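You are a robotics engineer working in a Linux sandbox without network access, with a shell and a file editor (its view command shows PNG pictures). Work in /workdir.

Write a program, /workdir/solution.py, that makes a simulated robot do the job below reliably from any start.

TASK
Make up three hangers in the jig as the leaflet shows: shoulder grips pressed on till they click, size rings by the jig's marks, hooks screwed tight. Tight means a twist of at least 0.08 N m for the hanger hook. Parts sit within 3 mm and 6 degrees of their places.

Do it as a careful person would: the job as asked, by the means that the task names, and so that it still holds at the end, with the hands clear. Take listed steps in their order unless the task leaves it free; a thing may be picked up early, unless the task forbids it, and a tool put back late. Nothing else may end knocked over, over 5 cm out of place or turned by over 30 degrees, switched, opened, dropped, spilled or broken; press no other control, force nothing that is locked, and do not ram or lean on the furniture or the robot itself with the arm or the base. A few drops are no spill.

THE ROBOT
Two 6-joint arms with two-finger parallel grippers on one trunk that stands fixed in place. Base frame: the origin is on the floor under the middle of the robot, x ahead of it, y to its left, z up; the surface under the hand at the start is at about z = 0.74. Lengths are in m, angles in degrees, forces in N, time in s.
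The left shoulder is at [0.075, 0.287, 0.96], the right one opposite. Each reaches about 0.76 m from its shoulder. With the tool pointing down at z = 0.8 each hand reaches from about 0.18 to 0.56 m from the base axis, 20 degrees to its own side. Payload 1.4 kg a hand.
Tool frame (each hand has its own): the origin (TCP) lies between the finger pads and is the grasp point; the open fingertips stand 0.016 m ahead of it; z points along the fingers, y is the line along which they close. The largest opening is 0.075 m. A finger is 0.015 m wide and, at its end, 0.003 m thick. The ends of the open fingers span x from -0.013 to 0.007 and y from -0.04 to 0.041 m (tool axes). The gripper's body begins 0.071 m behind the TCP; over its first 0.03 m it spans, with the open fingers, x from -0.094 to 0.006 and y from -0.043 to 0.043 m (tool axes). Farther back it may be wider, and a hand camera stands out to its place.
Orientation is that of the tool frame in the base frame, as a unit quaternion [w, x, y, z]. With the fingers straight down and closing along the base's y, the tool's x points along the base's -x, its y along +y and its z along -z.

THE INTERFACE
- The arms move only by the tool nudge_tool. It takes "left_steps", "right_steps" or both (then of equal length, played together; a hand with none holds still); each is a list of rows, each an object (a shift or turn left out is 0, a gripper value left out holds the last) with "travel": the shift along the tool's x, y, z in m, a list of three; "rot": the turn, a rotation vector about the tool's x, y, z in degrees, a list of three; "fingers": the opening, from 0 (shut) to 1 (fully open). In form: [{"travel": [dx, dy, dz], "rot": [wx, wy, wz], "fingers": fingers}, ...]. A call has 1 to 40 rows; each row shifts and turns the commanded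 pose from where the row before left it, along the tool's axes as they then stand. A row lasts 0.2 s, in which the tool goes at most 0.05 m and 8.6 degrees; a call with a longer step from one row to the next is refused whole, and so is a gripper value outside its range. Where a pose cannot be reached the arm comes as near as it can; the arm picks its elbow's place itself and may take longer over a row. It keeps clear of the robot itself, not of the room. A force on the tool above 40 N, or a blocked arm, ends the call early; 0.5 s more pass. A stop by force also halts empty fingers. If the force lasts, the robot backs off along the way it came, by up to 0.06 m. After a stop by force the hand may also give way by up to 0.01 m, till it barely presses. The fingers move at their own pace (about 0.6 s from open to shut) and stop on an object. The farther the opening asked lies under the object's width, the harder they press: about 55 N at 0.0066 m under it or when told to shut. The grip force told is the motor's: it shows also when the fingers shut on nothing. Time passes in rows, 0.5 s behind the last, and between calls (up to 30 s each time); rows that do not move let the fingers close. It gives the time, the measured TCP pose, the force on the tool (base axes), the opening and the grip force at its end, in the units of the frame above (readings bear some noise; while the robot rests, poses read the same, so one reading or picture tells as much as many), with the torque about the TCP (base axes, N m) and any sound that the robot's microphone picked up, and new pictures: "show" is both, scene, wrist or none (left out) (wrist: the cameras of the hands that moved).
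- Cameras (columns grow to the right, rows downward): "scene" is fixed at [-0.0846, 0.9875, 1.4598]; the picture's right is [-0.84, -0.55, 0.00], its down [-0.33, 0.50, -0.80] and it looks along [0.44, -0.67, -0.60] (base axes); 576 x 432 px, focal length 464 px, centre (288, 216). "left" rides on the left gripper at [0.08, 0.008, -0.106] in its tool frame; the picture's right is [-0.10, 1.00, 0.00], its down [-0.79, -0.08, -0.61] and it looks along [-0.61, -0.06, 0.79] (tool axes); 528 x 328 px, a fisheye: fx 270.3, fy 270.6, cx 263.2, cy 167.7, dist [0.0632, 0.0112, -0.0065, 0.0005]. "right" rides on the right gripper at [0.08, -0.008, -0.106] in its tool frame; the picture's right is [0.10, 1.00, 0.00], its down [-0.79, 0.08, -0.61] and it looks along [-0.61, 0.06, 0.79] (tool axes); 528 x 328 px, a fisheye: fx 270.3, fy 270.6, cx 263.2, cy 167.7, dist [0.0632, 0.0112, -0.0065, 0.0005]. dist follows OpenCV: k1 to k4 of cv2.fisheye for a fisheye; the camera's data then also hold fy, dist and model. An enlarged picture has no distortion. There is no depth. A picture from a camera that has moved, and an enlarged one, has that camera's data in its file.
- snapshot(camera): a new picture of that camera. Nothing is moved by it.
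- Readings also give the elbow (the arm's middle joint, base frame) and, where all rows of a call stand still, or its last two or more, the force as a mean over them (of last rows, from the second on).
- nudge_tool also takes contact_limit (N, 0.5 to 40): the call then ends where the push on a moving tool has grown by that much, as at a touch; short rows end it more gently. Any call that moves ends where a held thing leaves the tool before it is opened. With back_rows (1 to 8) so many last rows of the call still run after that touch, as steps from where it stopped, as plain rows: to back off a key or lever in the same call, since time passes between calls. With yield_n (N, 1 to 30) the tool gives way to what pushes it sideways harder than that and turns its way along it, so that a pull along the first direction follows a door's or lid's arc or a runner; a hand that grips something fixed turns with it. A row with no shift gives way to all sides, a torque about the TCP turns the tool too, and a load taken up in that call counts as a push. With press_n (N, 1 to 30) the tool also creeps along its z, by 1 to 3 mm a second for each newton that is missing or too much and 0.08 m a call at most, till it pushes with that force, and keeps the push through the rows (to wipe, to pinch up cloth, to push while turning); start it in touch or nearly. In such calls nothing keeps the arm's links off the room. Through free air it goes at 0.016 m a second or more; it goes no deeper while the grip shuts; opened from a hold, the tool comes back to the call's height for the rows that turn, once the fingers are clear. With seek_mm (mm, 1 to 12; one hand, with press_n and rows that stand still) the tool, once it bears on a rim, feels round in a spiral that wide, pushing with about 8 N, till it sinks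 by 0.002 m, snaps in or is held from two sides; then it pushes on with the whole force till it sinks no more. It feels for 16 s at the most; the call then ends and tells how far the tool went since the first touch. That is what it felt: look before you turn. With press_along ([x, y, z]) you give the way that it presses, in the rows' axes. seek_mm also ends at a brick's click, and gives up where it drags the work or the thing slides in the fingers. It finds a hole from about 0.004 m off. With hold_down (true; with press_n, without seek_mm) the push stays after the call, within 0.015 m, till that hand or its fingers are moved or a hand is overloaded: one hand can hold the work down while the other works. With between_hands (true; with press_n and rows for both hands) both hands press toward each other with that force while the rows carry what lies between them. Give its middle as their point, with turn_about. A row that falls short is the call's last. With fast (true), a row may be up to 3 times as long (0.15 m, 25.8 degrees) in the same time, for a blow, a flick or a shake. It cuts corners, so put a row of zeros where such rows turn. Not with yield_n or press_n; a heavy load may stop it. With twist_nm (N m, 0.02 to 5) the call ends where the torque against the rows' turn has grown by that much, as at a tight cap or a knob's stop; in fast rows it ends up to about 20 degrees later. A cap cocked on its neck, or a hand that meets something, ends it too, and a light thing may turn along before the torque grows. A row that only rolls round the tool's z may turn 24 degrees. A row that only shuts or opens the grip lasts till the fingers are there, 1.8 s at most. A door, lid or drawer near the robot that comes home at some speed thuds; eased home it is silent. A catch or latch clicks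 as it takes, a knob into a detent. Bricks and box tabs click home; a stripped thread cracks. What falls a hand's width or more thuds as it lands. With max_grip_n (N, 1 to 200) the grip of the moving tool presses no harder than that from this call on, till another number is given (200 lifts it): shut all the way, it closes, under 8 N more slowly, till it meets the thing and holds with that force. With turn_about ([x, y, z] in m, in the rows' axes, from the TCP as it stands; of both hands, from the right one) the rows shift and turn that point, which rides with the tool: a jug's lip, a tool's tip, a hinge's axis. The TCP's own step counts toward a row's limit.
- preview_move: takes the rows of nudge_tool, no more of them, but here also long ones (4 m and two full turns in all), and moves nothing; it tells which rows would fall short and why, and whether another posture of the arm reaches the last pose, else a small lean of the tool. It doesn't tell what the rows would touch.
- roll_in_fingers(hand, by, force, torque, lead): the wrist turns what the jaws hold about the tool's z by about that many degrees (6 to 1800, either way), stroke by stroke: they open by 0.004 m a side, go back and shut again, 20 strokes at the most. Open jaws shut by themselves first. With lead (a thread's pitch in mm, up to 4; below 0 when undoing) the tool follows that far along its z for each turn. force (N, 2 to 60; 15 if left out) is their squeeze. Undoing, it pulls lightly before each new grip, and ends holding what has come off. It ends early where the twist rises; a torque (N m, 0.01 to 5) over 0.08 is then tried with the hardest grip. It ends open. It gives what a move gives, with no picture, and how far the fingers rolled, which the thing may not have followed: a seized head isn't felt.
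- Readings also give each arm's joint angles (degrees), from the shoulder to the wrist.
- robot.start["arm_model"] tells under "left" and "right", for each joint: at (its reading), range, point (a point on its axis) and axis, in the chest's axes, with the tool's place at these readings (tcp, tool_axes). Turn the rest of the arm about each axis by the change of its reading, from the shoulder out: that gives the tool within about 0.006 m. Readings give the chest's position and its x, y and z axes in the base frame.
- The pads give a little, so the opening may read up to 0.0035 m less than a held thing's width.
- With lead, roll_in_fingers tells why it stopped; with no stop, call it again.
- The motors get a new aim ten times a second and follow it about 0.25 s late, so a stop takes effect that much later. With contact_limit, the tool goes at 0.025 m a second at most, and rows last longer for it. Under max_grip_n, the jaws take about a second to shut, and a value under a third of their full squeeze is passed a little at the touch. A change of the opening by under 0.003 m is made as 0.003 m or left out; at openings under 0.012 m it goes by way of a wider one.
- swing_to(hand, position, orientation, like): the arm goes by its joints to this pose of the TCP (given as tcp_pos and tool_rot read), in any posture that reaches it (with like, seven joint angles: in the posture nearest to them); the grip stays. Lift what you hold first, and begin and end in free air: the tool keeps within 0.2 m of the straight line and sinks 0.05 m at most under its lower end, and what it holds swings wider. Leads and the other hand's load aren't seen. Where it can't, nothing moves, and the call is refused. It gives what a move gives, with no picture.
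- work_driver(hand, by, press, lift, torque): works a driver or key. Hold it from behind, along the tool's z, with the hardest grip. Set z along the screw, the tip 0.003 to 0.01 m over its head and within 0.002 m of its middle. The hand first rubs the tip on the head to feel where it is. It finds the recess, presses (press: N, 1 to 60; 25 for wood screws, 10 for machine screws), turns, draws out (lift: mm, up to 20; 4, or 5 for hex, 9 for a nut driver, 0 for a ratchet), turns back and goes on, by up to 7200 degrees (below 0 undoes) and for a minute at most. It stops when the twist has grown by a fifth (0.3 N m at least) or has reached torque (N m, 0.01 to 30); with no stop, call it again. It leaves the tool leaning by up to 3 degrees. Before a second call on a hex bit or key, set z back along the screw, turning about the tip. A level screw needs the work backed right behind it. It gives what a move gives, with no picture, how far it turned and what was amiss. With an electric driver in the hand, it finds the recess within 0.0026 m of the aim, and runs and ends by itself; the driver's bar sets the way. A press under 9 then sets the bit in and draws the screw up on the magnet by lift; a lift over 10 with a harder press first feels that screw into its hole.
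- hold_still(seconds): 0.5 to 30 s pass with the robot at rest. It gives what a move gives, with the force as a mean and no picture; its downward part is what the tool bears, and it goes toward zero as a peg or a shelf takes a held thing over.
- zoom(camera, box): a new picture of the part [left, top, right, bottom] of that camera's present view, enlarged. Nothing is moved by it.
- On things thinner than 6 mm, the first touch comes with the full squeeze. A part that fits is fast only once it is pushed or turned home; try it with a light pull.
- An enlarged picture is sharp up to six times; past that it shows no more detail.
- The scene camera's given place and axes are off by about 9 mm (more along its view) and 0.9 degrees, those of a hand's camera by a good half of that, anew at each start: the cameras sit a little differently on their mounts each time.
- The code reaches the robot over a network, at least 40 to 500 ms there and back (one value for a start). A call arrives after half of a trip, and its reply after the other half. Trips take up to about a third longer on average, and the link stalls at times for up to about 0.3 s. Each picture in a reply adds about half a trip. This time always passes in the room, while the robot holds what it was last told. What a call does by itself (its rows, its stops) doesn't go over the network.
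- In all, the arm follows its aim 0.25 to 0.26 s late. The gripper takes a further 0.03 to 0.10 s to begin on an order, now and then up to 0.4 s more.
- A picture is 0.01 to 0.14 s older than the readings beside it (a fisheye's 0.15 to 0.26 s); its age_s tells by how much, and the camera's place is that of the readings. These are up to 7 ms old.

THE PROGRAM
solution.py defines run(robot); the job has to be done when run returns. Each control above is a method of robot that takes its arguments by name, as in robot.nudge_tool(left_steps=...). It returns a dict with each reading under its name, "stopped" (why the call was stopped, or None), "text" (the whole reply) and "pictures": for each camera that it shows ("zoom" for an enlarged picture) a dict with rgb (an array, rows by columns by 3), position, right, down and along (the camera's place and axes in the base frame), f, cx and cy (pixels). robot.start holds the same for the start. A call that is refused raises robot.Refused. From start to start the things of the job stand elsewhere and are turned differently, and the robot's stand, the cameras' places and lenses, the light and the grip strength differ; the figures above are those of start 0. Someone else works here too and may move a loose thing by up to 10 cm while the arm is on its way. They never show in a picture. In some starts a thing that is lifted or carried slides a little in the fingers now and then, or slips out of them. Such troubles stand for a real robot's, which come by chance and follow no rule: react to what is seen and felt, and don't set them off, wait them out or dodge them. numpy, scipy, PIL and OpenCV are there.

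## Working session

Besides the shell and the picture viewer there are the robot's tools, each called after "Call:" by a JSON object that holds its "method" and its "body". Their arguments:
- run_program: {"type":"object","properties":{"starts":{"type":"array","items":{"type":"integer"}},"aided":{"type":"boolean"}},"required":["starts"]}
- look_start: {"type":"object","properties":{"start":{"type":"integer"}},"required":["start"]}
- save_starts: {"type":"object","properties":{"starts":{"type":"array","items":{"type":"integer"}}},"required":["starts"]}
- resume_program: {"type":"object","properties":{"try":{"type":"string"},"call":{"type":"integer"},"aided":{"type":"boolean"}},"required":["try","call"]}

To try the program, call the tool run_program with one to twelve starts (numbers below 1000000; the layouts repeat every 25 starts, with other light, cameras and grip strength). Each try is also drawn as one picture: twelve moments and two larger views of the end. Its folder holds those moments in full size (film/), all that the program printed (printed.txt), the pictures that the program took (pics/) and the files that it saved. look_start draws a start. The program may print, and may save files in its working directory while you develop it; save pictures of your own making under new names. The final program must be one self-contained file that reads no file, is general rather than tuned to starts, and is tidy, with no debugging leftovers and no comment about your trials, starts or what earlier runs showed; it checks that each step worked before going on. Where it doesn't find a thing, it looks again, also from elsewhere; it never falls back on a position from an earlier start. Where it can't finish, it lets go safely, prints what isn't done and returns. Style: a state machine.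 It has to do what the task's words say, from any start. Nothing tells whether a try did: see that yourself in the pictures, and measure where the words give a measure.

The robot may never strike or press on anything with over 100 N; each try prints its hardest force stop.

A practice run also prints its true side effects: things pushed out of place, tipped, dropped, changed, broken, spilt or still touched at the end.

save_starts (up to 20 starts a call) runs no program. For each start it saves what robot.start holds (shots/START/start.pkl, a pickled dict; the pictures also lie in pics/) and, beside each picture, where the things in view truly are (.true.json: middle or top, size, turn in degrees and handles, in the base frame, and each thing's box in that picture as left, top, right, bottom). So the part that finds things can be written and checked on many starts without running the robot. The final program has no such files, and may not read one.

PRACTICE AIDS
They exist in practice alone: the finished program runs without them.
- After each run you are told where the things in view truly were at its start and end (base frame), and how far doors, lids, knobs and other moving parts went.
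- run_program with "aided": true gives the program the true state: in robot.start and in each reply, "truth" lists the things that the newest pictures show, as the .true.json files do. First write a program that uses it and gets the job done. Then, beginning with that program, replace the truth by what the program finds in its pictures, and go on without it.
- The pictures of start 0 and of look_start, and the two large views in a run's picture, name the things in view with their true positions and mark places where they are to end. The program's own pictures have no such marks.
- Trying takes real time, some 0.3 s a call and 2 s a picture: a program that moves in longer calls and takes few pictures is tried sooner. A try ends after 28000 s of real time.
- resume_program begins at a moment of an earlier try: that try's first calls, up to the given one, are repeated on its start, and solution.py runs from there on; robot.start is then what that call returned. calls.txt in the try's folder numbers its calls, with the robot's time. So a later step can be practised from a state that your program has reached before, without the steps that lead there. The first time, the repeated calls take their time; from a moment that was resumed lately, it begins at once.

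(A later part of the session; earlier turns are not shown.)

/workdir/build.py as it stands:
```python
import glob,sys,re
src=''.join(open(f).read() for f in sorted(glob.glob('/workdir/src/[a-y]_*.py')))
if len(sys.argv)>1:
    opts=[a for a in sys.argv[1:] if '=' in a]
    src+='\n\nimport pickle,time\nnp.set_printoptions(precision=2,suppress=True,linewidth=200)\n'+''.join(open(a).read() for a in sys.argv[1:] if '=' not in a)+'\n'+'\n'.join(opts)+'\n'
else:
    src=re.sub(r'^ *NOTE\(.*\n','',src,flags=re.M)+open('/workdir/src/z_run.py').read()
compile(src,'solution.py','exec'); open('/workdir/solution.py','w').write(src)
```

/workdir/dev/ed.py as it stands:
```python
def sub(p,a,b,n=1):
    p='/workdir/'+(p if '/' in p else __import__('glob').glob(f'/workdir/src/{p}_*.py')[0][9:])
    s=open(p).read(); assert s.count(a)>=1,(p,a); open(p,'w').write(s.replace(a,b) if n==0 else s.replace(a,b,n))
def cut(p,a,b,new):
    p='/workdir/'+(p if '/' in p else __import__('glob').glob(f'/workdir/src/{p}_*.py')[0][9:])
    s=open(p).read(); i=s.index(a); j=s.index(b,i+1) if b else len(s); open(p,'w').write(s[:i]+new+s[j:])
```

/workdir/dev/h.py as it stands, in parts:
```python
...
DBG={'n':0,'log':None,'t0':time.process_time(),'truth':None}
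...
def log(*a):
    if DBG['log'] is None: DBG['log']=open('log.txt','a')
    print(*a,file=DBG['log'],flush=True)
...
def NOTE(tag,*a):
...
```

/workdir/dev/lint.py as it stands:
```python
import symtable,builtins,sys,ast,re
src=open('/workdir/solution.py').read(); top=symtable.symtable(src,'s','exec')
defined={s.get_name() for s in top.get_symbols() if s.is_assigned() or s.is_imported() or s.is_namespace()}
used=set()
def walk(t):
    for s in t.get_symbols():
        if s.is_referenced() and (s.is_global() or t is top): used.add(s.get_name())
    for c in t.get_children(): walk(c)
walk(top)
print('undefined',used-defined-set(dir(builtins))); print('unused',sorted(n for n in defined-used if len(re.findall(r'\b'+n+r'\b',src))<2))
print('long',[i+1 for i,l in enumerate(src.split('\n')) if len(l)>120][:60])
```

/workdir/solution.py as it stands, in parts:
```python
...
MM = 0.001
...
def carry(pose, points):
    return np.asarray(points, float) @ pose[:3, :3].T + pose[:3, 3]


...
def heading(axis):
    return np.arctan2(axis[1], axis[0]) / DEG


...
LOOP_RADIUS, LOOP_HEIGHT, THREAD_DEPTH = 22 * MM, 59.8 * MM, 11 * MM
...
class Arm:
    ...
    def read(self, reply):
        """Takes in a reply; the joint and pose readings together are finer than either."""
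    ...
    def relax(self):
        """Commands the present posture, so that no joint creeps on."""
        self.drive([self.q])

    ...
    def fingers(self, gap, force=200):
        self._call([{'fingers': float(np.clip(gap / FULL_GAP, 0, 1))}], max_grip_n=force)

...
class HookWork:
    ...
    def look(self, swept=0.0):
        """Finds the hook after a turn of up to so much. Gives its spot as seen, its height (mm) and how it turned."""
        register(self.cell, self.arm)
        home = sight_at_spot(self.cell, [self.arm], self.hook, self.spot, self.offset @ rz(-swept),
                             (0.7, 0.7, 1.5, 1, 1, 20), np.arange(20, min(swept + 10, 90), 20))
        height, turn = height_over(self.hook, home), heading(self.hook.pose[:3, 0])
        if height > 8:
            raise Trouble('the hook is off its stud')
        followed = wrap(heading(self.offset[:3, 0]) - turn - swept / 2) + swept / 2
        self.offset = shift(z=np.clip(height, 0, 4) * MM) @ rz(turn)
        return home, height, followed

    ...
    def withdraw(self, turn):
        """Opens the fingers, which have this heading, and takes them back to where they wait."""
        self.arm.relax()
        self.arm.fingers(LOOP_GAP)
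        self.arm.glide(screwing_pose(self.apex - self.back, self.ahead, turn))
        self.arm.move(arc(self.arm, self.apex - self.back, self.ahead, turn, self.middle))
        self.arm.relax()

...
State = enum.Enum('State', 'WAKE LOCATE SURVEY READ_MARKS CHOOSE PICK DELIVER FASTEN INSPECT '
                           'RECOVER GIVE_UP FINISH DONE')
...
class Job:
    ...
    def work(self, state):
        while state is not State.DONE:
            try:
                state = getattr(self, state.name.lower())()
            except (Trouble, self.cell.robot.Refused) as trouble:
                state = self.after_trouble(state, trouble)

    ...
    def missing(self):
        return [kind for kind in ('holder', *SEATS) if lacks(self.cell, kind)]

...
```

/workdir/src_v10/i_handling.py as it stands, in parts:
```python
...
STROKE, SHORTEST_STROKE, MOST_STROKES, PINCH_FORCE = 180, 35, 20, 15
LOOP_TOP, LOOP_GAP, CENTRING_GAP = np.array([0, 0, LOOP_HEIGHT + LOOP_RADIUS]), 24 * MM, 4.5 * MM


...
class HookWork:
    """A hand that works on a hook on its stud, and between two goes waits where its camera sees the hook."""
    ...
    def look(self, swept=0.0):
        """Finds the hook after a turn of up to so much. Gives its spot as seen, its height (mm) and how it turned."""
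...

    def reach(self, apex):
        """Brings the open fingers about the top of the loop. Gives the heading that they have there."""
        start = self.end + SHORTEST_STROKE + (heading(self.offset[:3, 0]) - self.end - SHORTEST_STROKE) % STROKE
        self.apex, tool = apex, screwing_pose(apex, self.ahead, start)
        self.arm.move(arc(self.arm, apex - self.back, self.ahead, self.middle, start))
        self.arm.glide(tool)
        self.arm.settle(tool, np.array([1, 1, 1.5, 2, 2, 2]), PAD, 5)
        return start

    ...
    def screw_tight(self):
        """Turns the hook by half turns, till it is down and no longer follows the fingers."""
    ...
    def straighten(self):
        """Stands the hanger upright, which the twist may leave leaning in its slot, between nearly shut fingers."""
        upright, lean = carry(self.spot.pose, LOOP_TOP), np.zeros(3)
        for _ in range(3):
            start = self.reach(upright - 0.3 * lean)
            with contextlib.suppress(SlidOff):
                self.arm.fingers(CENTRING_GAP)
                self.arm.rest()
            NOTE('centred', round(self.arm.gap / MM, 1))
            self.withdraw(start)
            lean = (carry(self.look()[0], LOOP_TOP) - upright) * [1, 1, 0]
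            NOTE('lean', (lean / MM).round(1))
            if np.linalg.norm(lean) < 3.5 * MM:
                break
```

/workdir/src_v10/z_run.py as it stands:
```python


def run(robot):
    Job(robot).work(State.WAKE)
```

View /workdir/m.png

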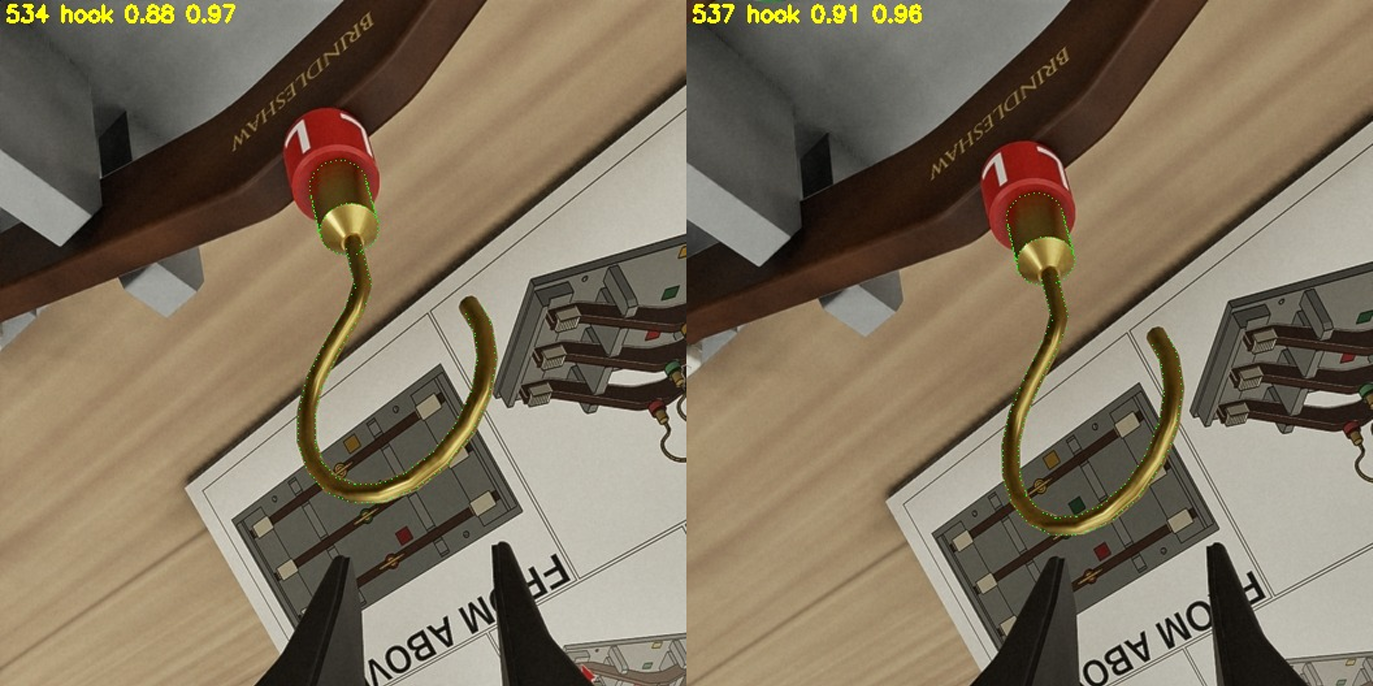

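```bash
cd /workdir/dev && cat > e_lead.py <<'E'
from ed import *
sub('i','''LOOP_TOP, LOOP_GAP, CENTRING_GAP = np.array([0, 0, LOOP_HEIGHT + LOOP_RADIUS]), 24 * MM, 4.5 * MM
''','''LOOP_TOP, LOOP_GAP = np.array([0, 0, LOOP_HEIGHT + LOOP_RADIUS]), 24 * MM
CENTRING_GAP, CENTRING_LEAD = 5.2 * MM, 7
''')
sub('i','''    def reach(self, apex):
        """Brings the open fingers about the top of the loop. Gives the heading that they have there."""
        start = self.end + SHORTEST_STROKE + (heading(self.offset[:3, 0]) - self.end - SHORTEST_STROKE) % STROKE
''','''    def reach(self, apex, lead=0):
        """Brings the open fingers about the loop's top, turned a lead ahead of it. Gives the heading that they have."""
        start = self.end + SHORTEST_STROKE + (heading(self.offset[:3, 0]) - lead - self.end - SHORTEST_STROKE) % STROKE
''')
sub('i','''        """Stands the hanger upright, which the twist may leave leaning in its slot, between nearly shut fingers."""
''','''        """Stands the hanger upright, which the twist may leave leaning in its slot, between nearly shut fingers.

        They meet the loop the tightening way; a hook that turns back all the same is tightened again.
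        """
''')
sub('i','''self.reach(upright - 0.3 * lean)''','''self.reach(upright - 0.3 * lean, CENTRING_LEAD)''')
sub('i','''            lean = (carry(self.look()[0], LOOP_TOP) - upright) * [1, 1, 0]
            NOTE('lean', (lean / MM).round(1))
            if np.linalg.norm(lean) < 3.5 * MM:
                break
''','''            home, _, followed = self.look()
            lean = (carry(home, LOOP_TOP) - upright) * [1, 1, 0]
            NOTE('lean', (lean / MM).round(1), round(followed, 1))
            if followed < -2.5:
                self.screw_tight()
            elif np.linalg.norm(lean) < 3.5 * MM:
                break
''')
E
python3 e_lead.py && cat > xlead.py <<'E'
# dev only: one bar and one hook; the straightening is repeated off centre, then with a lead the wrong way
_straighten,_reach=HookWork.straighten,HookWork.reach
def _many(work):
    global CENTRING_LEAD
    keep=CENTRING_LEAD
    for lead,dx in ((keep,0),(keep,2),(keep,0),(keep,-2),(keep,0),(-9,0)):
        log('PASS',lead,dx,'heading',round(heading(work.offset[:3,0]),1),'call',work.cell.robot.n)
        DBG['odd']=(lead,dx); _straighten(work)
    log('PASS end heading',round(heading(work.offset[:3,0]),1))
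def _odd_reach(work,apex,lead=0):
    if lead and DBG.get('odd'):
        lead,dx=DBG.pop('odd'); apex=apex+[dx*MM,0,0]
    return _reach(work,apex,lead)
HookWork.straighten,HookWork.reach=_many,_odd_reach
def PEEK(tag,a):
    if tag!='state': return
    job,state=a
    if job.marks is None: job.marks=['yellow','green','red'] if job.cell.jig and not job.missing() else None
    if job.cell.jig:
        slot=DBG.setdefault('slot',int(job.cell.jig.pose[1,3]*1e6)%3)
        for p in job.places:
            if p.kind in('grip','ring') or p.slot!=slot: p.done=True
    if state is State.INSPECT: raise Stop
E
sed -i "/if job.marks is None: job.marks/d" xlead.py; cd .. && python3 build.py dev/h.py dev/xlead.py && python3 -c "import ast;ast.parse(open('solution.py').read())" && awk 'length>120' src/i_handling.py
```

```text
(no output)
```

Call:
{"method": "run_program", "body": {"starts": [113,223,198,130,131,126,105,110], "aided": true}}

```text
start 113: the program ran to its end; ended at 889 s after 577 calls; force stops 0; side effects: none; picture: runs/057_start113/film.png
truly, at the start (base frame, m): hanger bar middle [0.525, 0.504, 0.746], turned 180.0 degrees; red size ring middle [0.369, -0.19, 0.747], turned 152.0 degrees; hanger bar middle [0.616, 0.613, 0.746], turned -179.0 degrees; green size ring middle [0.431, -0.234, 0.747], turned 121.0 degrees; hanger bar middle [0.501, -0.051, 0.746], turned -1.0 degrees; yellow size ring middle [0.48, -0.157, 0.747], turned -17.0 degrees; hanger hook middle [0.626, -0.234, 0.794], turned -99.0 degrees; shoulder grip middle [0.378, 0.317, 0.748], turned -30.0 degrees; shoulder grip middle [0.35, 0.389, 0.748], turned 12.0 degrees; hanger hook middle [0.557, -0.222, 0.794], turned -99.0 degrees; shoulder grip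 middle [0.397, 0.203, 0.748], turned -76.0 degrees; shoulder grip middle [0.347, 0.214, 0.748], turned 66.0 degrees; hanger hook middle [0.488, -0.211, 0.794], turned -99.0 degrees; shoulder grip middle [0.373, 0.136, 0.748], turned -88.0 degrees; shoulder grip middle [0.335, 0.038, 0.748], turned 117.0 degrees; hook holder middle [0.557, -0.222, 0.751], turned -99.0 degrees
truly, at the end (base frame, m): hanger bar middle [0.545, 0.22, 0.82], turned 90.0 degrees; red size ring middle [0.369, -0.19, 0.747], turned 152.0 degrees; hanger bar middle [0.616, 0.613, 0.746], turned -179.0 degrees; green size ring middle [0.431, -0.234, 0.747], turned 121.0 degrees; hanger bar middle [0.501, -0.051, 0.746], turned -1.0 degrees; yellow size ring middle [0.48, -0.157, 0.747], turned -17.0 degrees; hanger hook middle [0.626, -0.234, 0.794], turned -99.0 degrees; shoulder grip middle [0.378, 0.317, 0.748], turned -30.0 degrees; shoulder grip middle [0.35, 0.389, 0.748], turned 12.0 degrees; hanger hook middle [0.545, 0.22, 0.9], turned -90.0 degrees; shoulder grip middle [0.397, 0.203, 0.748], turned -76.0 degrees; shoulder grip middle [0.347, 0.214, 0.748], turned 66.0 degrees; hanger hook middle [0.488, -0.211, 0.794], turned -99.0 degrees; shoulder grip middle [0.373, 0.136, 0.748], turned -88.0 degrees; shoulder grip middle [0.335, 0.038, 0.748], turned 117.0 degrees; hanger leaflet middle [0.849, 0.228, 0.873], turned -87.0 degrees
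calls 577 cpu 80 done 15 MB 154

start 223: the program ran to its end; ended at 828 s after 491 calls; force stops 0; side effects: none; picture: runs/057_start223/film.png
truly, at the start (base frame, m): hanger bar middle [0.386, 0.494, 0.746], turned -179.0 degrees; red size ring middle [0.268, -0.211, 0.747], turned 153.0 degrees; hanger bar middle [0.37, 0.615, 0.746], turned -179.0 degrees; green size ring middle [0.207, -0.157, 0.747], turned 101.0 degrees; hanger bar middle [0.37, -0.056, 0.746], turned 1.0 degrees; yellow size ring middle [0.386, -0.295, 0.747], turned 69.0 degrees; hanger hook middle [0.616, -0.216, 0.794], turned -101.0 degrees; shoulder grip middle [0.206, 0.3, 0.748], turned -173.0 degrees; shoulder grip middle [0.25, 0.362, 0.748], turned -74.0 degrees; hanger hook middle [0.548, -0.203, 0.794], turned -101.0 degrees; shoulder grip middle [0.238, 0.246, 0.748], turned 62.0 degrees; shoulder grip middle [0.21, 0.165, 0.748], turned 153.0 degrees; hanger hook middle [0.479, -0.19, 0.794], turned -101.0 degrees; shoulder grip middle [0.264, 0.155, 0.748], turned 88.0 degrees; shoulder grip middle [0.226, 0.103, 0.748], turned 84.0 degrees; hook holder middle [0.548, -0.203, 0.751], turned -101.0 degrees
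truly, at the end (base frame, m): hanger bar middle [0.325, 0.219, 0.819], turned 90.0 degrees; red size ring middle [0.268, -0.211, 0.747], turned 153.0 degrees; hanger bar middle [0.37, 0.615, 0.746], turned -179.0 degrees; green size ring middle [0.207, -0.157, 0.747], turned 101.0 degrees; hanger bar middle [0.37, -0.056, 0.746], turned 1.0 degrees; yellow size ring middle [0.386, -0.295, 0.747], turned 69.0 degrees; hanger hook middle [0.616, -0.216, 0.794], turned -101.0 degrees; shoulder grip middle [0.206, 0.3, 0.748], turned -173.0 degrees; shoulder grip middle [0.25, 0.362, 0.748], turned -74.0 degrees; hanger hook middle [0.548, -0.203, 0.794], turned -101.0 degrees; shoulder grip middle [0.238, 0.246, 0.748], turned 62.0 degrees; shoulder grip middle [0.21, 0.165, 0.748], turned 153.0 degrees; hanger hook middle [0.325, 0.219, 0.9], turned -90.0 degrees; shoulder grip middle [0.264, 0.155, 0.748], turned 88.0 degrees; shoulder grip middle [0.226, 0.103, 0.748], turned 84.0 degrees; hanger leaflet middle [0.721, 0.18, 0.873], turned -86.0 degrees
calls 491 cpu 99 done 15 MB 154

start 198: the program ran to its end; ended at 875 s after 500 calls; force stops 0; side effects: none; picture: runs/057_start198/film.png
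truly, at the start (base frame, m): hanger bar middle [0.386, 0.494, 0.746], turned -179.0 degrees; red size ring middle [0.268, -0.211, 0.747], turned 153.0 degrees; hanger bar middle [0.37, 0.615, 0.746], turned -179.0 degrees; green size ring middle [0.207, -0.157, 0.747], turned 101.0 degrees; hanger bar middle [0.37, -0.056, 0.746], turned 1.0 degrees; yellow size ring middle [0.386, -0.295, 0.747], turned 69.0 degrees; hanger hook middle [0.616, -0.216, 0.794], turned -101.0 degrees; shoulder grip middle [0.206, 0.3, 0.748], turned -173.0 degrees; shoulder grip middle [0.25, 0.362, 0.748], turned -74.0 degrees; hanger hook middle [0.548, -0.203, 0.794], turned -101.0 degrees; shoulder grip middle [0.238, 0.246, 0.748], turned 62.0 degrees; shoulder grip middle [0.21, 0.165, 0.748], turned 153.0 degrees; hanger hook middle [0.479, -0.19, 0.794], turned -101.0 degrees; shoulder grip middle [0.264, 0.155, 0.748], turned 88.0 degrees; shoulder grip middle [0.226, 0.103, 0.748], turned 84.0 degrees; hook holder middle [0.548, -0.203, 0.751], turned -101.0 degrees
truly, at the end (base frame, m): hanger bar middle [0.395, 0.22, 0.819], turned 90.0 degrees; red size ring middle [0.268, -0.211, 0.747], turned 153.0 degrees; hanger bar middle [0.37, 0.615, 0.746], turned -179.0 degrees; green size ring middle [0.207, -0.157, 0.747], turned 101.0 degrees; hanger bar middle [0.37, -0.056, 0.746], turned 1.0 degrees; yellow size ring middle [0.386, -0.295, 0.747], turned 69.0 degrees; hanger hook middle [0.616, -0.216, 0.794], turned -101.0 degrees; shoulder grip middle [0.206, 0.3, 0.748], turned -173.0 degrees; shoulder grip middle [0.25, 0.362, 0.748], turned -74.0 degrees; hanger hook middle [0.548, -0.203, 0.794], turned -101.0 degrees; shoulder grip middle [0.238, 0.246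, 0.748], turned 62.0 degrees; shoulder grip middle [0.21, 0.165, 0.748], turned 153.0 degrees; hanger hook middle [0.395, 0.22, 0.9], turned -89.0 degrees; shoulder grip middle [0.264, 0.155, 0.748], turned 88.0 degrees; shoulder grip middle [0.226, 0.103, 0.748], turned 84.0 degrees; hanger leaflet middle [0.721, 0.18, 0.873], turned -86.0 degrees
calls 500 cpu 92 done 15 MB 154

start 130: the program ran to its end; ended at 894 s after 588 calls; force stops 0; side effects: none; picture: runs/057_start130/film.png
truly, at the start (base frame, m): hanger bar middle [0.525, 0.504, 0.746], turned 180.0 degrees; red size ring middle [0.476, -0.183, 0.747], turned -20.0 degrees; hanger bar middle [0.555, 0.649, 0.746], turned -168.0 degrees; green size ring middle [0.415, -0.252, 0.747], turned -163.0 degrees; hanger bar middle [0.516, -0.088, 0.746], turned 2.0 degrees; yellow size ring middle [0.371, -0.173, 0.747], turned -92.0 degrees; hanger hook middle [0.689, -0.187, 0.794], turned -87.0 degrees; shoulder grip middle [0.389, 0.298, 0.748], turned 141.0 degrees; shoulder grip middle [0.406, 0.396, 0.748], turned 169.0 degrees; hanger hook middle [0.62, -0.19, 0.794], turned -87.0 degrees; shoulder grip middle [0.34, 0.367, 0.748], turned -114.0 degrees; shoulder grip middle [0.362, 0.196, 0.748], turned 20.0 degrees; hanger hook middle [0.55, -0.193, 0.794], turned -87.0 degrees; shoulder grip middle [0.397, 0.141, 0.748], turned 129.0 degrees; shoulder grip middle [0.33, 0.088, 0.748], turned 88.0 degrees; hook holder middle [0.62, -0.19, 0.751], turned -87.0 degrees
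truly, at the end (base frame, m): hanger bar middle [0.525, 0.504, 0.746], turned 180.0 degrees; red size ring middle [0.476, -0.183, 0.747], turned -20.0 degrees; hanger bar middle [0.555, 0.649, 0.746], turned -168.0 degrees; green size ring middle [0.415, -0.252, 0.747], turned -163.0 degrees; hanger bar middle [0.545, 0.22, 0.82], turned 90.0 degrees; yellow size ring middle [0.371, -0.173, 0.747], turned -92.0 degrees; hanger hook middle [0.689, -0.187, 0.794], turned -87.0 degrees; shoulder grip middle [0.389, 0.298, 0.748], turned 141.0 degrees; shoulder grip middle [0.406, 0.396, 0.748], turned 169.0 degrees; hanger hook middle [0.544, 0.22, 0.9], turned -88.0 degrees; shoulder grip middle [0.34, 0.367, 0.748], turned -114.0 degrees; shoulder grip middle [0.362, 0.196, 0.748], turned 20.0 degrees; hanger hook middle [0.549, -0.193, 0.794], turned -87.0 degrees; shoulder grip middle [0.397, 0.141, 0.748], turned 129.0 degrees; shoulder grip middle [0.33, 0.088, 0.748], turned 88.0 degrees; hanger leaflet middle [0.832, 0.184, 0.873], turned -90.0 degrees
calls 588 cpu 88 done 15 MB 154

start 131: the program ran to its end; ended at 971 s after 604 calls; force stops 0; side effects: none; picture: runs/057_start131/film.png
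truly, at the start (base frame, m): hanger bar middle [0.475, 0.504, 0.746], turned 180.0 degrees; red size ring middle [0.424, -0.312, 0.747], turned -2.0 degrees; hanger bar middle [0.496, 0.642, 0.746], turned -175.0 degrees; green size ring middle [0.349, -0.099, 0.747], turned -63.0 degrees; hanger bar middle [0.568, -0.094, 0.746], turned 4.0 degrees; yellow size ring middle [0.349, -0.186, 0.747], turned -24.0 degrees; hanger hook middle [0.625, -0.216, 0.794], turned -95.0 degrees; shoulder grip middle [0.352, 0.363, 0.748], turned 21.0 degrees; shoulder grip middle [0.353, 0.246, 0.748], turned -110.0 degrees; hanger hook middle [0.555, -0.21, 0.794], turned -95.0 degrees; shoulder grip middle [0.303, 0.245, 0.748], turned -119.0 degrees; shoulder grip middle [0.303, 0.169, 0.748], turned -8.0 degrees; hanger hook middle [0.486, -0.203, 0.794], turned -95.0 degrees; shoulder grip middle [0.356, 0.123, 0.748], turned 176.0 degrees; shoulder grip middle [0.34, -0.008, 0.748], turned 138.0 degrees; scrap tray middle [0.47, -0.62, 0.755], turned -90.0 degrees
truly, at the end (base frame, m): hanger bar middle [0.565, 0.22, 0.819], turned 90.0 degrees; red size ring middle [0.424, -0.312, 0.747], turned -2.0 degrees; hanger bar middle [0.496, 0.642, 0.746], turned -175.0 degrees; green size ring middle [0.349, -0.099, 0.747], turned -63.0 degrees; hanger bar middle [0.568, -0.094, 0.746], turned 4.0 degrees; hanger hook middle [0.625, -0.216, 0.794], turned -95.0 degrees; shoulder grip middle [0.352, 0.363, 0.748], turned 21.0 degrees; shoulder grip middle [0.353, 0.246, 0.748], turned -110.0 degrees; hanger hook middle [0.565, 0.22, 0.9], turned -88.0 degrees; shoulder grip middle [0.303, 0.245, 0.748], turned -119.0 degrees; shoulder grip middle [0.303, 0.169, 0.748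], turned -8.0 degrees; hanger hook middle [0.485, -0.203, 0.794], turned -95.0 degrees; shoulder grip middle [0.356, 0.123, 0.748], turned 176.0 degrees; shoulder grip middle [0.34, -0.008, 0.748], turned 138.0 degrees; hanger leaflet middle [0.79, 0.244, 0.873], turned -94.0 degrees
FASTEN: the left arm was stopped: stopped in row 1 (left hand): the he
calls 604 cpu 93 done 15 MB 154

start 126: the program ran to its end; ended at 1114 s after 764 calls; force stops 0; side effects: none; picture: runs/057_start126/film.png
truly, at the start (base frame, m): hanger bar middle [0.6, 0.349, 0.746], turned -178.0 degrees; red size ring middle [0.446, -0.389, 0.747], turned 17.0 degrees; hanger bar middle [0.578, 0.48, 0.746], turned 179.0 degrees; green size ring middle [0.392, -0.306, 0.747], turned 146.0 degrees; hanger bar middle [0.573, -0.203, 0.746], turned -1.0 degrees; yellow size ring middle [0.512, -0.426, 0.747], turned -67.0 degrees; hanger hook middle [0.648, -0.313, 0.794], turned -91.0 degrees; shoulder grip middle [0.385, 0.252, 0.748], turned -84.0 degrees; shoulder grip middle [0.436, 0.238, 0.748], turned 166.0 degrees; hanger hook middle [0.578, -0.312, 0.794], turned -91.0 degrees; shoulder grip middle [0.443, 0.091, 0.748], turned -126.0 degrees; shoulder grip middle [0.376, 0.093, 0.748], turned -49.0 degrees; hanger hook middle [0.508, -0.312, 0.794], turned -91.0 degrees; shoulder grip middle [0.406, 0.028, 0.748], turned 171.0 degrees; shoulder grip middle [0.397, -0.022, 0.748], turned 70.0 degrees; hook holder middle [0.578, -0.312, 0.751], turned -91.0 degrees
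truly, at the end (base frame, m): hanger bar middle [0.6, 0.349, 0.746], turned -178.0 degrees; red size ring middle [0.446, -0.389, 0.747], turned 17.0 degrees; hanger bar middle [0.665, 0.07, 0.819], turned 90.0 degrees; green size ring middle [0.392, -0.306, 0.747], turned 146.0 degrees; hanger bar middle [0.573, -0.203, 0.746], turned -1.0 degrees; yellow size ring middle [0.512, -0.426, 0.747], turned -67.0 degrees; hanger hook middle [0.647, -0.313, 0.794], turned -91.0 degrees; shoulder grip middle [0.385, 0.252, 0.748], turned -84.0 degrees; shoulder grip middle [0.436, 0.238, 0.748], turned 166.0 degrees; hanger hook middle [0.665, 0.07, 0.9], turned -88.0 degrees; shoulder grip middle [0.443, 0.091, 0.748], turned -126.0 degrees; shoulder grip middle [0.376, 0.093, 0.748], turned -49.0 degrees; hanger hook middle [0.508, -0.312, 0.794], turned -91.0 degrees; shoulder grip middle [0.406, 0.028, 0.748], turned 171.0 degrees; shoulder grip middle [0.397, -0.022, 0.748], turned 70.0 degrees; hanger leaflet middle [0.901, 0.044, 0.873], turned -88.0 degrees
FASTEN: the bar is not to be seen
calls 764 cpu 89 done 15 MB 154

start 105: the program ran to its end; ended at 954 s after 625 calls; force stops 0; side effects: none; picture: runs/057_start105/film.png
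truly, at the start (base frame, m): hanger bar middle [0.525, 0.504, 0.746], turned 180.0 degrees; red size ring middle [0.476, -0.183, 0.747], turned -20.0 degrees; hanger bar middle [0.555, 0.649, 0.746], turned -168.0 degrees; green size ring middle [0.415, -0.252, 0.747], turned -163.0 degrees; hanger bar middle [0.516, -0.088, 0.746], turned 2.0 degrees; yellow size ring middle [0.371, -0.173, 0.747], turned -92.0 degrees; hanger hook middle [0.689, -0.187, 0.794], turned -87.0 degrees; shoulder grip middle [0.389, 0.298, 0.748], turned 141.0 degrees; shoulder grip middle [0.406, 0.396, 0.748], turned 169.0 degrees; hanger hook middle [0.62, -0.19, 0.794], turned -87.0 degrees; shoulder grip middle [0.34, 0.367, 0.748], turned -114.0 degrees; shoulder grip middle [0.362, 0.196, 0.748], turned 20.0 degrees; hanger hook middle [0.55, -0.193, 0.794], turned -87.0 degrees; shoulder grip middle [0.397, 0.141, 0.748], turned 129.0 degrees; shoulder grip middle [0.33, 0.088, 0.748], turned 88.0 degrees; hook holder middle [0.62, -0.19, 0.751], turned -87.0 degrees
truly, at the end (base frame, m): hanger bar middle [0.525, 0.504, 0.746], turned 180.0 degrees; red size ring middle [0.476, -0.183, 0.747], turned -20.0 degrees; hanger bar middle [0.555, 0.649, 0.746], turned -168.0 degrees; green size ring middle [0.415, -0.252, 0.747], turned -163.0 degrees; hanger bar middle [0.545, 0.22, 0.819], turned 90.0 degrees; yellow size ring middle [0.371, -0.173, 0.747], turned -92.0 degrees; hanger hook middle [0.689, -0.187, 0.794], turned -87.0 degrees; shoulder grip middle [0.389, 0.298, 0.748], turned 141.0 degrees; shoulder grip middle [0.406, 0.396, 0.748], turned 169.0 degrees; hanger hook middle [0.545, 0.22, 0.9], turned -89.0 degrees; shoulder grip middle [0.34, 0.367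, 0.748], turned -114.0 degrees; shoulder grip middle [0.362, 0.196, 0.748], turned 20.0 degrees; hanger hook middle [0.549, -0.193, 0.794], turned -87.0 degrees; shoulder grip middle [0.397, 0.141, 0.748], turned 129.0 degrees; shoulder grip middle [0.33, 0.088, 0.748], turned 88.0 degrees; hanger leaflet middle [0.832, 0.184, 0.873], turned -90.0 degrees
FASTEN: the left arm was stopped: stopped in row 1 (left hand): the he
calls 625 cpu 90 done 15 MB 154

start 110: the program ran to its end; ended at 828 s after 543 calls; force stops 0; side effects: none; picture: runs/057_start110/film.png
truly, at the start (base frame, m): hanger bar middle [0.51, 0.496, 0.746], turned -179.0 degrees; red size ring middle [0.352, -0.194, 0.747], turned 49.0 degrees; hanger bar middle [0.488, 0.65, 0.746], turned -179.0 degrees; green size ring middle [0.312, -0.338, 0.747], turned 101.0 degrees; hanger bar middle [0.47, -0.068, 0.746], turned -1.0 degrees; yellow size ring middle [0.423, -0.221, 0.747], turned -4.0 degrees; hanger hook middle [0.655, -0.169, 0.794], turned -61.0 degrees; shoulder grip middle [0.337, 0.379, 0.748], turned -36.0 degrees; shoulder grip middle [0.34, 0.328, 0.748], turned -84.0 degrees; hanger hook middle [0.594, -0.203, 0.794], turned -61.0 degrees; shoulder grip middle [0.293, 0.224, 0.748], turned 87.0 degrees; shoulder grip middle [0.351, 0.271, 0.748], turned 113.0 degrees; hanger hook middle [0.533, -0.236, 0.794], turned -61.0 degrees; shoulder grip middle [0.35, 0.133, 0.748], turned -117.0 degrees; shoulder grip middle [0.305, 0.047, 0.748], turned -111.0 degrees; hook holder middle [0.594, -0.202, 0.751], turned -61.0 degrees
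truly, at the end (base frame, m): hanger bar middle [0.51, 0.496, 0.746], turned -179.0 degrees; hanger bar middle [0.495, 0.22, 0.819], turned 90.0 degrees; green size ring middle [0.312, -0.338, 0.747], turned 101.0 degrees; hanger bar middle [0.47, -0.068, 0.746], turned -1.0 degrees; hanger hook middle [0.655, -0.169, 0.794], turned -61.0 degrees; shoulder grip middle [0.337, 0.379, 0.748], turned -36.0 degrees; shoulder grip middle [0.34, 0.328, 0.748], turned -84.0 degrees; hanger hook middle [0.495, 0.22, 0.9], turned -88.0 degrees; shoulder grip middle [0.293, 0.224, 0.748], turned 87.0 degrees; shoulder grip middle [0.351, 0.271, 0.748], turned 113.0 degrees; hanger hook middle [0.532, -0.236, 0.794], turned -61.0 degrees; shoulder grip middle [0.35, 0.133, 0.748], turned -117.0 degrees; shoulder grip middle [0.305, 0.047, 0.748], turned -111.0 degrees; hanger leaflet middle [0.724, 0.216, 0.873], turned -88.0 degrees
calls 543 cpu 96 done 15 MB 155
```

```bash
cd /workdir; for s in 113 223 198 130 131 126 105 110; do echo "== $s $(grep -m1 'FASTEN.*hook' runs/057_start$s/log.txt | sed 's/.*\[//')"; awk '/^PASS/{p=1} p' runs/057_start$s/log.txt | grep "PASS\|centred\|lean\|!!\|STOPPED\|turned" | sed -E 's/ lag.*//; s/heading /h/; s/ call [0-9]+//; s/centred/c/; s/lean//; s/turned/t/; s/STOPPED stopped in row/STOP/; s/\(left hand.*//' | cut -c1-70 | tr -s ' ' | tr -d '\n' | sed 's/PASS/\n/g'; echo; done
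```

```text
== 113 the hook of the middle hanger] 

 7 0 h93.2 c 6.3 [-1.4 0.5 -0. ] -0.7
 7 2 h93.9 c 5.2 [-0.9 0.7 -0. ] 0.1
 7 0 h93.8 c 5.6 [-1. 0.3 -0. ] -0.1
 7 -2 h93.9 c 5.6 [-1. 0.4 -0. ] -0.0
 7 0 h93.9 c 5.2 [-2.9 0.6 -0. ] -0.1
 -9 0 h94.0 c 5.2 [4.4 0.7 0. ] 0.1 c 5.2 [-0.6 0.6 -0. ] -0.1
 end h94.0!! calls 577 cpu 80 done 15 MB 154
== 223 the hook of the near hanger] 

 7 0 h89.3 c 5.8 [-0.7 -0.3 0. ] 0.3
 7 2 h89.1 STOP 1  c 5.2 [ 1.1 -0.4 0. ] 0.1
 7 0 h88.9 c 5.8 [-0.4 -0.3 0. ] -0.0
 7 -2 h88.9 STOP 1  c 5.8 [-2.5 -0.2 -0. ] 0.2
 7 0 h88.7 STOP 1  c 5.0 [-0.4 -0.4 0. ] -0.3
 -9 0 h88.9 c 6.2 [-0.8 -0.6 0. ] -0.6
 end h89.6!! calls 491 cpu 99 done 15 MB 154
== 198 the hook of the middle hanger] 

 7 0 h89.0 c 5.8 [-0.7 -0.2 0. ] -0.6
 7 2 h89.6 STOP 1  c 5.1 [-0.7 -0.1 0. ] 0.3
 7 0 h89.3 c 6.1 [ 0. -0.2 0. ] -0.2
 7 -2 h89.5 c 5.8 [-0.6 -0.1 0. ] -0.4
 7 0 h89.9 STOP 1  c 5.8 [-1.6 0. 0. ] 0.4
 -9 0 h89.5 c 4.8 [-0.7 -0.1 0. ] -9.9 t 19 F15 gap 5.1 t 0 F15 gap 10.6 c 5.8 [-0.8 0.4 -0. ] -0.1
 end h89.7!! calls 500 cpu 92 done 15 MB 154
== 130 the hook of the middle hanger] 

 7 0 h96.4 c 5.4 [-1.4 1. -0. ] 1.1
 7 2 h95.3 c 5.8 [ 1.2 0.5 -0. ] -0.0
 7 0 h95.3 c 5.4 [-0.7 0.7 -0. ] 0.0
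 7 -2 h95.3 c 5.8 [-0.4 0.6 0. ] -0.1
 7 0 h95.4 STOP 1  c 5.8 [-0. 0.9 -0. ] 0.1
 -9 0 h95.4 c 4.7 [3.1 0.4 0. ] -10.5 t 22 F16 gap 5.8 t 0 F16 gap 11.2 t 191 F16 gap 9.4 STOP 1  c 5.4 [-2.9 0.6 -0. ] 0.6
 end h95.4!! calls 588 cpu 88 done 15 MB 154
== 131 the hook of the far hanger] 

 7 0 h90.8 STOP 1  c 5.8 [ 2.3 -0.2 -0. ] 0.0
 7 2 h90.8 c 6.5 [-0.8 -0.3 -0. ] -0.1
 7 0 h90.9 c 6.0 [-0.8 -0.4 -0. ] 0.2
 7 -2 h90.7 STOP 1  c 5.5 [-1.1 -0.4 0. ] -0.0
 7 0 h90.7 STOP 1  c 4.3 [ 0.5 -1.1 0. ] 0.4
 -9 0 h90.3 STOP 1  c 6.0 [-0.5 -0.7 0. ] -5.1 t 189 F18 gap 8.2 STOP 1  c 6.0 STOP 1 !! FASTEN: the left arm was stopped: stopped in row 1  t 184 F18 gap 9.6
 7 0 h90.5 c 6.0 [-0.8 -0.4 -0. ] 0.0
 7 2 h90.5 STOP 1  c 5.3 [-0.6 -0.3 -0. ] -0.1
 7 0 h90.5 STOP 1  c 5.0 [-0.6 -0. -0. ] -0.1
 7 -2 h90.6 c 6.5 [-0.4 0.2 -0. ] 0.3
 7 0 h90.4 c 6.2 [-2. 0.2 -0. ] -0.5
 -9 0 h90.8 c 6.0 [-0.7 -0. -0. ] -1.9
 end h92.7!! calls 604 cpu 93 done 15 MB 154
== 126 the hook of the far hanger] 

 7 0 h94.4 STOP 1  c 5.1 [-1.9 0.6 0. ] -0.0
 7 2 h94.4 STOP 1  c 5.3 [-2. -0.2 0. ] -0.2
 7 0 h94.6 c 6.2 [-1.2 0. 0. ] 0.0
 7 -2 h94.6 c 5.7 [-1.4 0.2 0. ] 0.1
 7 0 h94.5 STOP 1  c 5.3 [-2.7 0.1 0. ] -0.1
 -9 0 h94.6 c 5.7!! FASTEN: the bar is not to be seen t 22 F35 gap 5.1 t 0 F35 gap 7.4
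 7 0 h94.5 c 5.3 [-1.6 0.1 0. ] -0.1
 7 2 h94.6 c 5.5 [-0.4 -0. 0. ] 0.3
 7 0 h94.3 STOP 1  c 5.7 [-1.5 0.4 0. ] -0.0
 7 -2 h94.4 STOP 1  c 5.1 [-1.3 0.3 0. ] -0.1
 7 0 h94.5 c 6.2 [-1. 0.4 0. ] -0.0
 -9 0 h94.5 c 5.1 [-1.6 -0.4 0. ] -6.6 t 33 F33 gap 4.6 t 16 F33 gap 5.7 t 0 F33 gap 7.4 c 5.3 [-2.2 0.1 0. ] -0.2
 end h94.7!! calls 764 cpu 89 done 15 MB 154
== 105 the hook of the middle hanger] 

 7 0 h94.7 STOP 1  c 4.6 [-0.9 1. -0. ] 0.5
 7 2 h94.3 STOP 1  c 6.2 STOP 1 !! FASTEN: the left arm was stopped: stopped in row 1  t 189 F16 gap 9.2
 7 0 h94.6 c 5.7 [-0.6 0.7 -0. ] 0.5
 7 2 h94.1 STOP 1  c 5.5 [1. 0.7 0. ] -0.1
 7 0 h94.2 STOP 1  c 4.5 [-0.5 0.9 -0. ] 0.1
 7 -2 h94.1 c 6.2 [-2.2 0.8 -0. ] 0.3
 7 0 h93.8 c 5.9 [-0.9 0.7 -0. ] -0.5
 -9 0 h94.4 STOP 1  c 5.3 [-0.3 0.4 0. ] -10.1 t 21 F16 gap 5.5 t 0 F16 gap 11.9 c 5.7 [-0.3 0.7 0. ] 0.2
 end h94.3!! calls 625 cpu 90 done 15 MB 154
== 110 the hook of the middle hanger] 

 7 0 h96.5 c 5.6 [-0.7 0.7 -0. ] 4.4
 7 2 h92.0 c 5.6 [-0.6 0.8 -0. ] 0.1
 7 0 h92.0 c 6.0 [-0.4 0.7 -0. ] -0.3
 7 -2 h92.2 c 5.6 [-0.5 0.8 -0. ] -0.4
 7 0 h92.6 c 5.7 [-0.4 0.8 -0. ] 0.2
 -9 0 h92.4 c 5.0 [ 0.2 -0.3 0. ] -9.9 t 21 F16 gap 5.6 t 0 F16 gap 11.2 c 4.8 [-0.6 0.7 -0. ] 3.8
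 end h92.3!! calls 543 cpu 96 done 15 MB 155
```

```bash
cd /workdir && f=runs/057_start110/log.txt; n=$(grep -n "^PASS" $f | head -1 | cut -d: -f1); sed -n "$((n-18)),$((n+7))p" $f | cut -c1-150; echo ...; tail -22 $f | cut -c1-150; grep "depth" $f | awk '{printf "%s ",$NF}'
```

```text
  turned 23 F16 gap 3.6 lag 0.6 -1.0 0.7 -0.8 1.4 -1.2
  turned 0 F16 gap 3.6 lag 0.3 -0.9 0.9 -1.7 1.0 -1.4
  o190 c401 l jig 0.84/695/0.97/4 | 0.3 0.8 -0.1 0.1 -0.0 -0.2
  o191 c404 l bar 0.87/258/0.92/2 | 0.8 0.3 0.0 -0.0 -0.4 0.2
  o192 c404 l hook 0.87/270/0.95/0 | -0.1 0.1 -0.3 -0.2 0.1 0.2
  depth -0.1 0.1 1.4 -0.2 -0.1 -118.8
  turned 158 F16 gap 3.4 lag 0.5 1.2 -0.8 -0.4 1.0 -1.0
  turned 135 F16 gap 3.4 lag 0.6 1.2 -0.7 -0.6 1.5 -1.2
  turned 113 F16 gap 3.4 lag 0.6 1.2 -0.5 -0.7 1.3 -1.3
  turned 90 F16 gap 3.4 lag 0.5 -1.5 1.3 -1.8 1.1 -1.4
  turned 68 F16 gap 3.4 lag 0.5 -1.2 0.8 -0.7 1.4 -1.3
  turned 45 F16 gap 3.6 lag 0.5 -1.3 1.0 -0.7 1.5 -1.6
  turned 23 F16 gap 4.6 lag 0.6 -1.3 1.1 -0.8 1.5 -2.0
  turned 0 F16 gap 10.9 lag 0.3 -0.9 0.6 0.0 1.3 -2.9
  o193 c423 l jig 0.84/697/0.94/3 | 0.4 0.6 0.2 0.1 -0.0 -0.2
  o194 c424 l bar 0.89/261/0.90/0 | 0.3 0.3 -0.0 -0.0 -0.4 0.1
  o195 c424 l hook 0.74/272/0.92/4 | -0.1 -0.1 -0.5 -0.9 0.7 35.4
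  depth -0.1 -0.1 0.9 -0.2 1.0 96.4
PASS 7 0 heading 96.5 call 424
  centred 5.6
  o196 c435 l jig 0.85/696/0.93/0 | 0.2 -0.2 -0.0 -0.0 0.0 0.0
  o197 c436 l bar 0.90/272/0.90/1 | 0.3 0.6 -0.1 -0.0 -0.3 -0.2
  o198 c436 l hook 0.88/259/0.98/0 | -0.3 0.2 0.5 -0.1 0.1 -4.2
  depth -0.3 0.2 1.4 -0.0 0.2 92.2
  lean [-0.7  0.7 -0. ] 4.4
PASS 7 2 heading 92.0 call 436
...
PASS -9 0 heading 92.4 call 495
  centred 5.0
  o211 c510 l jig 0.83/697/0.93/1 | -0.5 0.6 -0.2 0.0 0.1 0.0
  o212 c511 l bar 0.91/256/0.94/7 | 1.6 -0.3 0.2 0.0 -0.5 -0.1
  o213 c511 l hook 0.89/273/0.98/1 | -0.2 0.2 -0.5 -0.4 0.0 10.0
  depth -0.2 0.2 1.3 -0.2 0.3 102.4
  lean [ 0.2 -0.3  0. ] -9.9
  turned 21 F16 gap 5.6 lag 0.6 -1.0 1.6 -1.5 1.0 -2.5
  turned 0 F16 gap 11.2 lag 0.4 -0.8 1.4 -1.2 1.0 -3.4
  o214 c528 l jig 0.83/696/0.93/2 | 0.1 0.7 0.1 0.1 -0.0 -0.1
  o215 c529 l bar 0.92/262/0.90/1 | 0.9 0.1 0.0 -0.0 -0.4 0.0
  o216 c529 l hook 0.73/274/0.92/4 | -0.0 -0.1 -0.7 -0.9 0.8 35.2
  depth -0.0 -0.1 0.6 -0.2 1.1 96.1
  centred 4.8
  o217 c542 l jig 0.84/697/0.93/0 | 0.3 -0.2 0.2 -0.0 -0.0 0.0
  o218 c543 l bar 0.90/269/0.90/1 | 0.5 0.7 -0.1 -0.0 -0.4 -0.1
  o219 c543 l hook 0.86/265/0.99/1 | -0.3 0.2 0.9 -0.1 0.1 -3.8
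  depth -0.3 0.2 1.5 -0.0 0.2 92.4
  lean [-0.6  0.7 -0. ] 3.8
PASS end heading 92.3
CHOOSE call 543 cpu 96 [None] 
!! calls 543 cpu 96 done 15 MB 155
-0.2 -0.1 2.7 1.8 91.9 -118.1 63.6 -118.9 62.1 -119.0 62.2 -118.8 96.4 92.2 92.1 92.4 92.6 92.5 102.4 96.1 92.4 
```

```bash
cd /workdir && grep -B6 -A1 "!! FASTEN" runs/057_start105/log.txt runs/057_start131/log.txt runs/057_start126/log.txt | cut -d- -f2- | cut -c1-190; grep -n "FULL_SUPPORT" src/*.py | head -3; for s in 105 131; do n=$(grep -B1 "!! FASTEN" runs/057_start$s/log.txt | head -1 | sed -E 's/.* call ([0-9]+).*/\1/'); awk -v n=$n '$1>=n-4 && $1<=n+1' runs/057_start$s/calls.txt | tr '\n' ';'; echo; done
```

```text
PASS 7 2 heading 94.3 call 484
  TEXT 492 stopped in row 1 (left hand): the held thing left the tool; the commanded pose is now the measured one | q 2 32 73 55 85 91
  STOPPED stopped in row 1 (left hand): the held thing left the tool; the commanded pose is now the measured one call 492 F 0.1 -1.0 1.3
  centred 6.2
  TEXT 493 stopped in row 1 (left hand): the held thing left the tool; the commanded pose is now the measured one | q 2 32 73 56 85 92
  STOPPED stopped in row 1 (left hand): the held thing left the tool; the commanded pose is now the measured one call 493 F 0.7 -0.1 1.1
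runs/057_start105/log.txt:!! FASTEN: the left arm was stopped: stopped in row 1 (left hand): the held thing left the tool; the commanded pose is now the measured one
RECOVER call 493 cpu 77 [the hook of the middle hanger] 
-
  depth -0.4 0.2 1.2 -0.1 0.0 90.9
  TEXT 499 stopped in row 1 (left hand): the held thing left the tool; the commanded pose is now the measured one | q 4 31 78 45 88 88
  STOPPED stopped in row 1 (left hand): the held thing left the tool; the commanded pose is now the measured one call 499 F 1.1 0.0 0.3
  centred 6.0
  TEXT 500 stopped in row 1 (left hand): the held thing left the tool; the commanded pose is now the measured one | q 4 31 78 45 88 90
  STOPPED stopped in row 1 (left hand): the held thing left the tool; the commanded pose is now the measured one call 500 F 0.7 -1.3 1.2
runs/057_start131/log.txt:!! FASTEN: the left arm was stopped: stopped in row 1 (left hand): the held thing left the tool; the commanded pose is now the measured one
RECOVER call 500 cpu 83 [the hook of the far hanger] 
-
  depth 0.2 -0.1 0.6 -0.2 0.8 94.8
  lean [-2.7  0.1  0. ] -0.1
PASS -9 0 heading 94.6 call 618
  centred 5.7
  o181 c631 l jig 0.90/700/0.88/17 | -1.7 1.3 -2.3 0.2 0.2 -0.0
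  o182 c632 l bar 0.45/235/0.81/3 BAD | 0.1 -0.1 0.2 -0.2 -0.5 -0.0
runs/057_start126/log.txt:!! FASTEN: the bar is not to be seen
RECOVER call 632 cpu 79 [the hook of the far hanger] 
src/b_vision.py:206:MODEL_ERROR, INDEPENDENT_EDGES, FEWEST_EDGES, FULL_SUPPORT = 0.12 * MM, 24, 30, 0.79
src/b_vision.py:340:        if fits[0].support > FULL_SUPPORT or most <= FEWEST_EDGES:
489 729.0 s nudge_tool;490 730.4 s nudge_tool;491 732.1 s nudge_tool;492 733.1 s nudge_tool;493 734.1 s nudge_tool;494 735.1 s hold_still;
496 790.6 s nudge_tool;497 792.1 s nudge_tool;498 793.5 s nudge_tool;499 794.6 s nudge_tool;500 795.2 s nudge_tool;501 796.3 s hold_still;
```

```bash
cd /workdir/dev && cat > e_lead2.py <<'E'
from ed import *
sub('i','''np.arange(20, min(swept + 10, 90), 20))''','''np.arange(10, min(swept + 10, 90), 10))''')
sub('i','''            if followed < -2.5:
''','''            if followed < -1.5:
''')
sub('i','''        """Opens the fingers, which have this heading, and takes them back to where they wait."""
        self.arm.relax()
''','''        """Opens the fingers, which have this heading, and takes them back to where they wait."""
        with contextlib.suppress(SlidOff):
            self.arm.relax()
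''')
E
python3 e_lead2.py && cd .. && python3 build.py && python3 dev/lint.py; diff dev/final_v10.py solution.py; rm -rf src_v11; cp -r src src_v11; cp solution.py dev/final_v11.py
```

```text
undefined set()
unused ['run']
long []
2046c2046,2047
< LOOP_TOP, LOOP_GAP, CENTRING_GAP = np.array([0, 0, LOOP_HEIGHT + LOOP_RADIUS]), 24 * MM, 4.5 * MM
---
> LOOP_TOP, LOOP_GAP = np.array([0, 0, LOOP_HEIGHT + LOOP_RADIUS]), 24 * MM
> CENTRING_GAP, CENTRING_LEAD = 5.2 * MM, 7
2119c2120
<                              (0.7, 0.7, 1.5, 1, 1, 20), np.arange(20, min(swept + 10, 90), 20))
---
>                              (0.7, 0.7, 1.5, 1, 1, 20), np.arange(10, min(swept + 10, 90), 10))
2127,2129c2128,2130
<     def reach(self, apex):
<         """Brings the open fingers about the top of the loop. Gives the heading that they have there."""
<         start = self.end + SHORTEST_STROKE + (heading(self.offset[:3, 0]) - self.end - SHORTEST_STROKE) % STROKE
---
>     def reach(self, apex, lead=0):
>         """Brings the open fingers about the loop's top, turned a lead ahead of it. Gives the heading that they have."""
>         start = self.end + SHORTEST_STROKE + (heading(self.offset[:3, 0]) - lead - self.end - SHORTEST_STROKE) % STROKE
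2138c2139,2140
<         self.arm.relax()
---
>         with contextlib.suppress(SlidOff):
>             self.arm.relax()
2156c2158,2161
<         """Stands the hanger upright, which the twist may leave leaning in its slot, between nearly shut fingers."""
---
>         """Stands the hanger upright, which the twist may leave leaning in its slot, between nearly shut fingers.
> 
>         They meet the loop the tightening way; a hook that turns back all the same is tightened again.
>         """
2159c2164
<             start = self.reach(upright - 0.3 * lean)
---
>             start = self.reach(upright - 0.3 * lean, CENTRING_LEAD)
2164,2165c2169,2173
<             lean = (carry(self.look()[0], LOOP_TOP) - upright) * [1, 1, 0]
<             if np.linalg.norm(lean) < 3.5 * MM:
---
>             home, _, followed = self.look()
>             lean = (carry(home, LOOP_TOP) - upright) * [1, 1, 0]
>             if followed < -1.5:
>                 self.screw_tight()
>             elif np.linalg.norm(lean) < 3.5 * MM:
```

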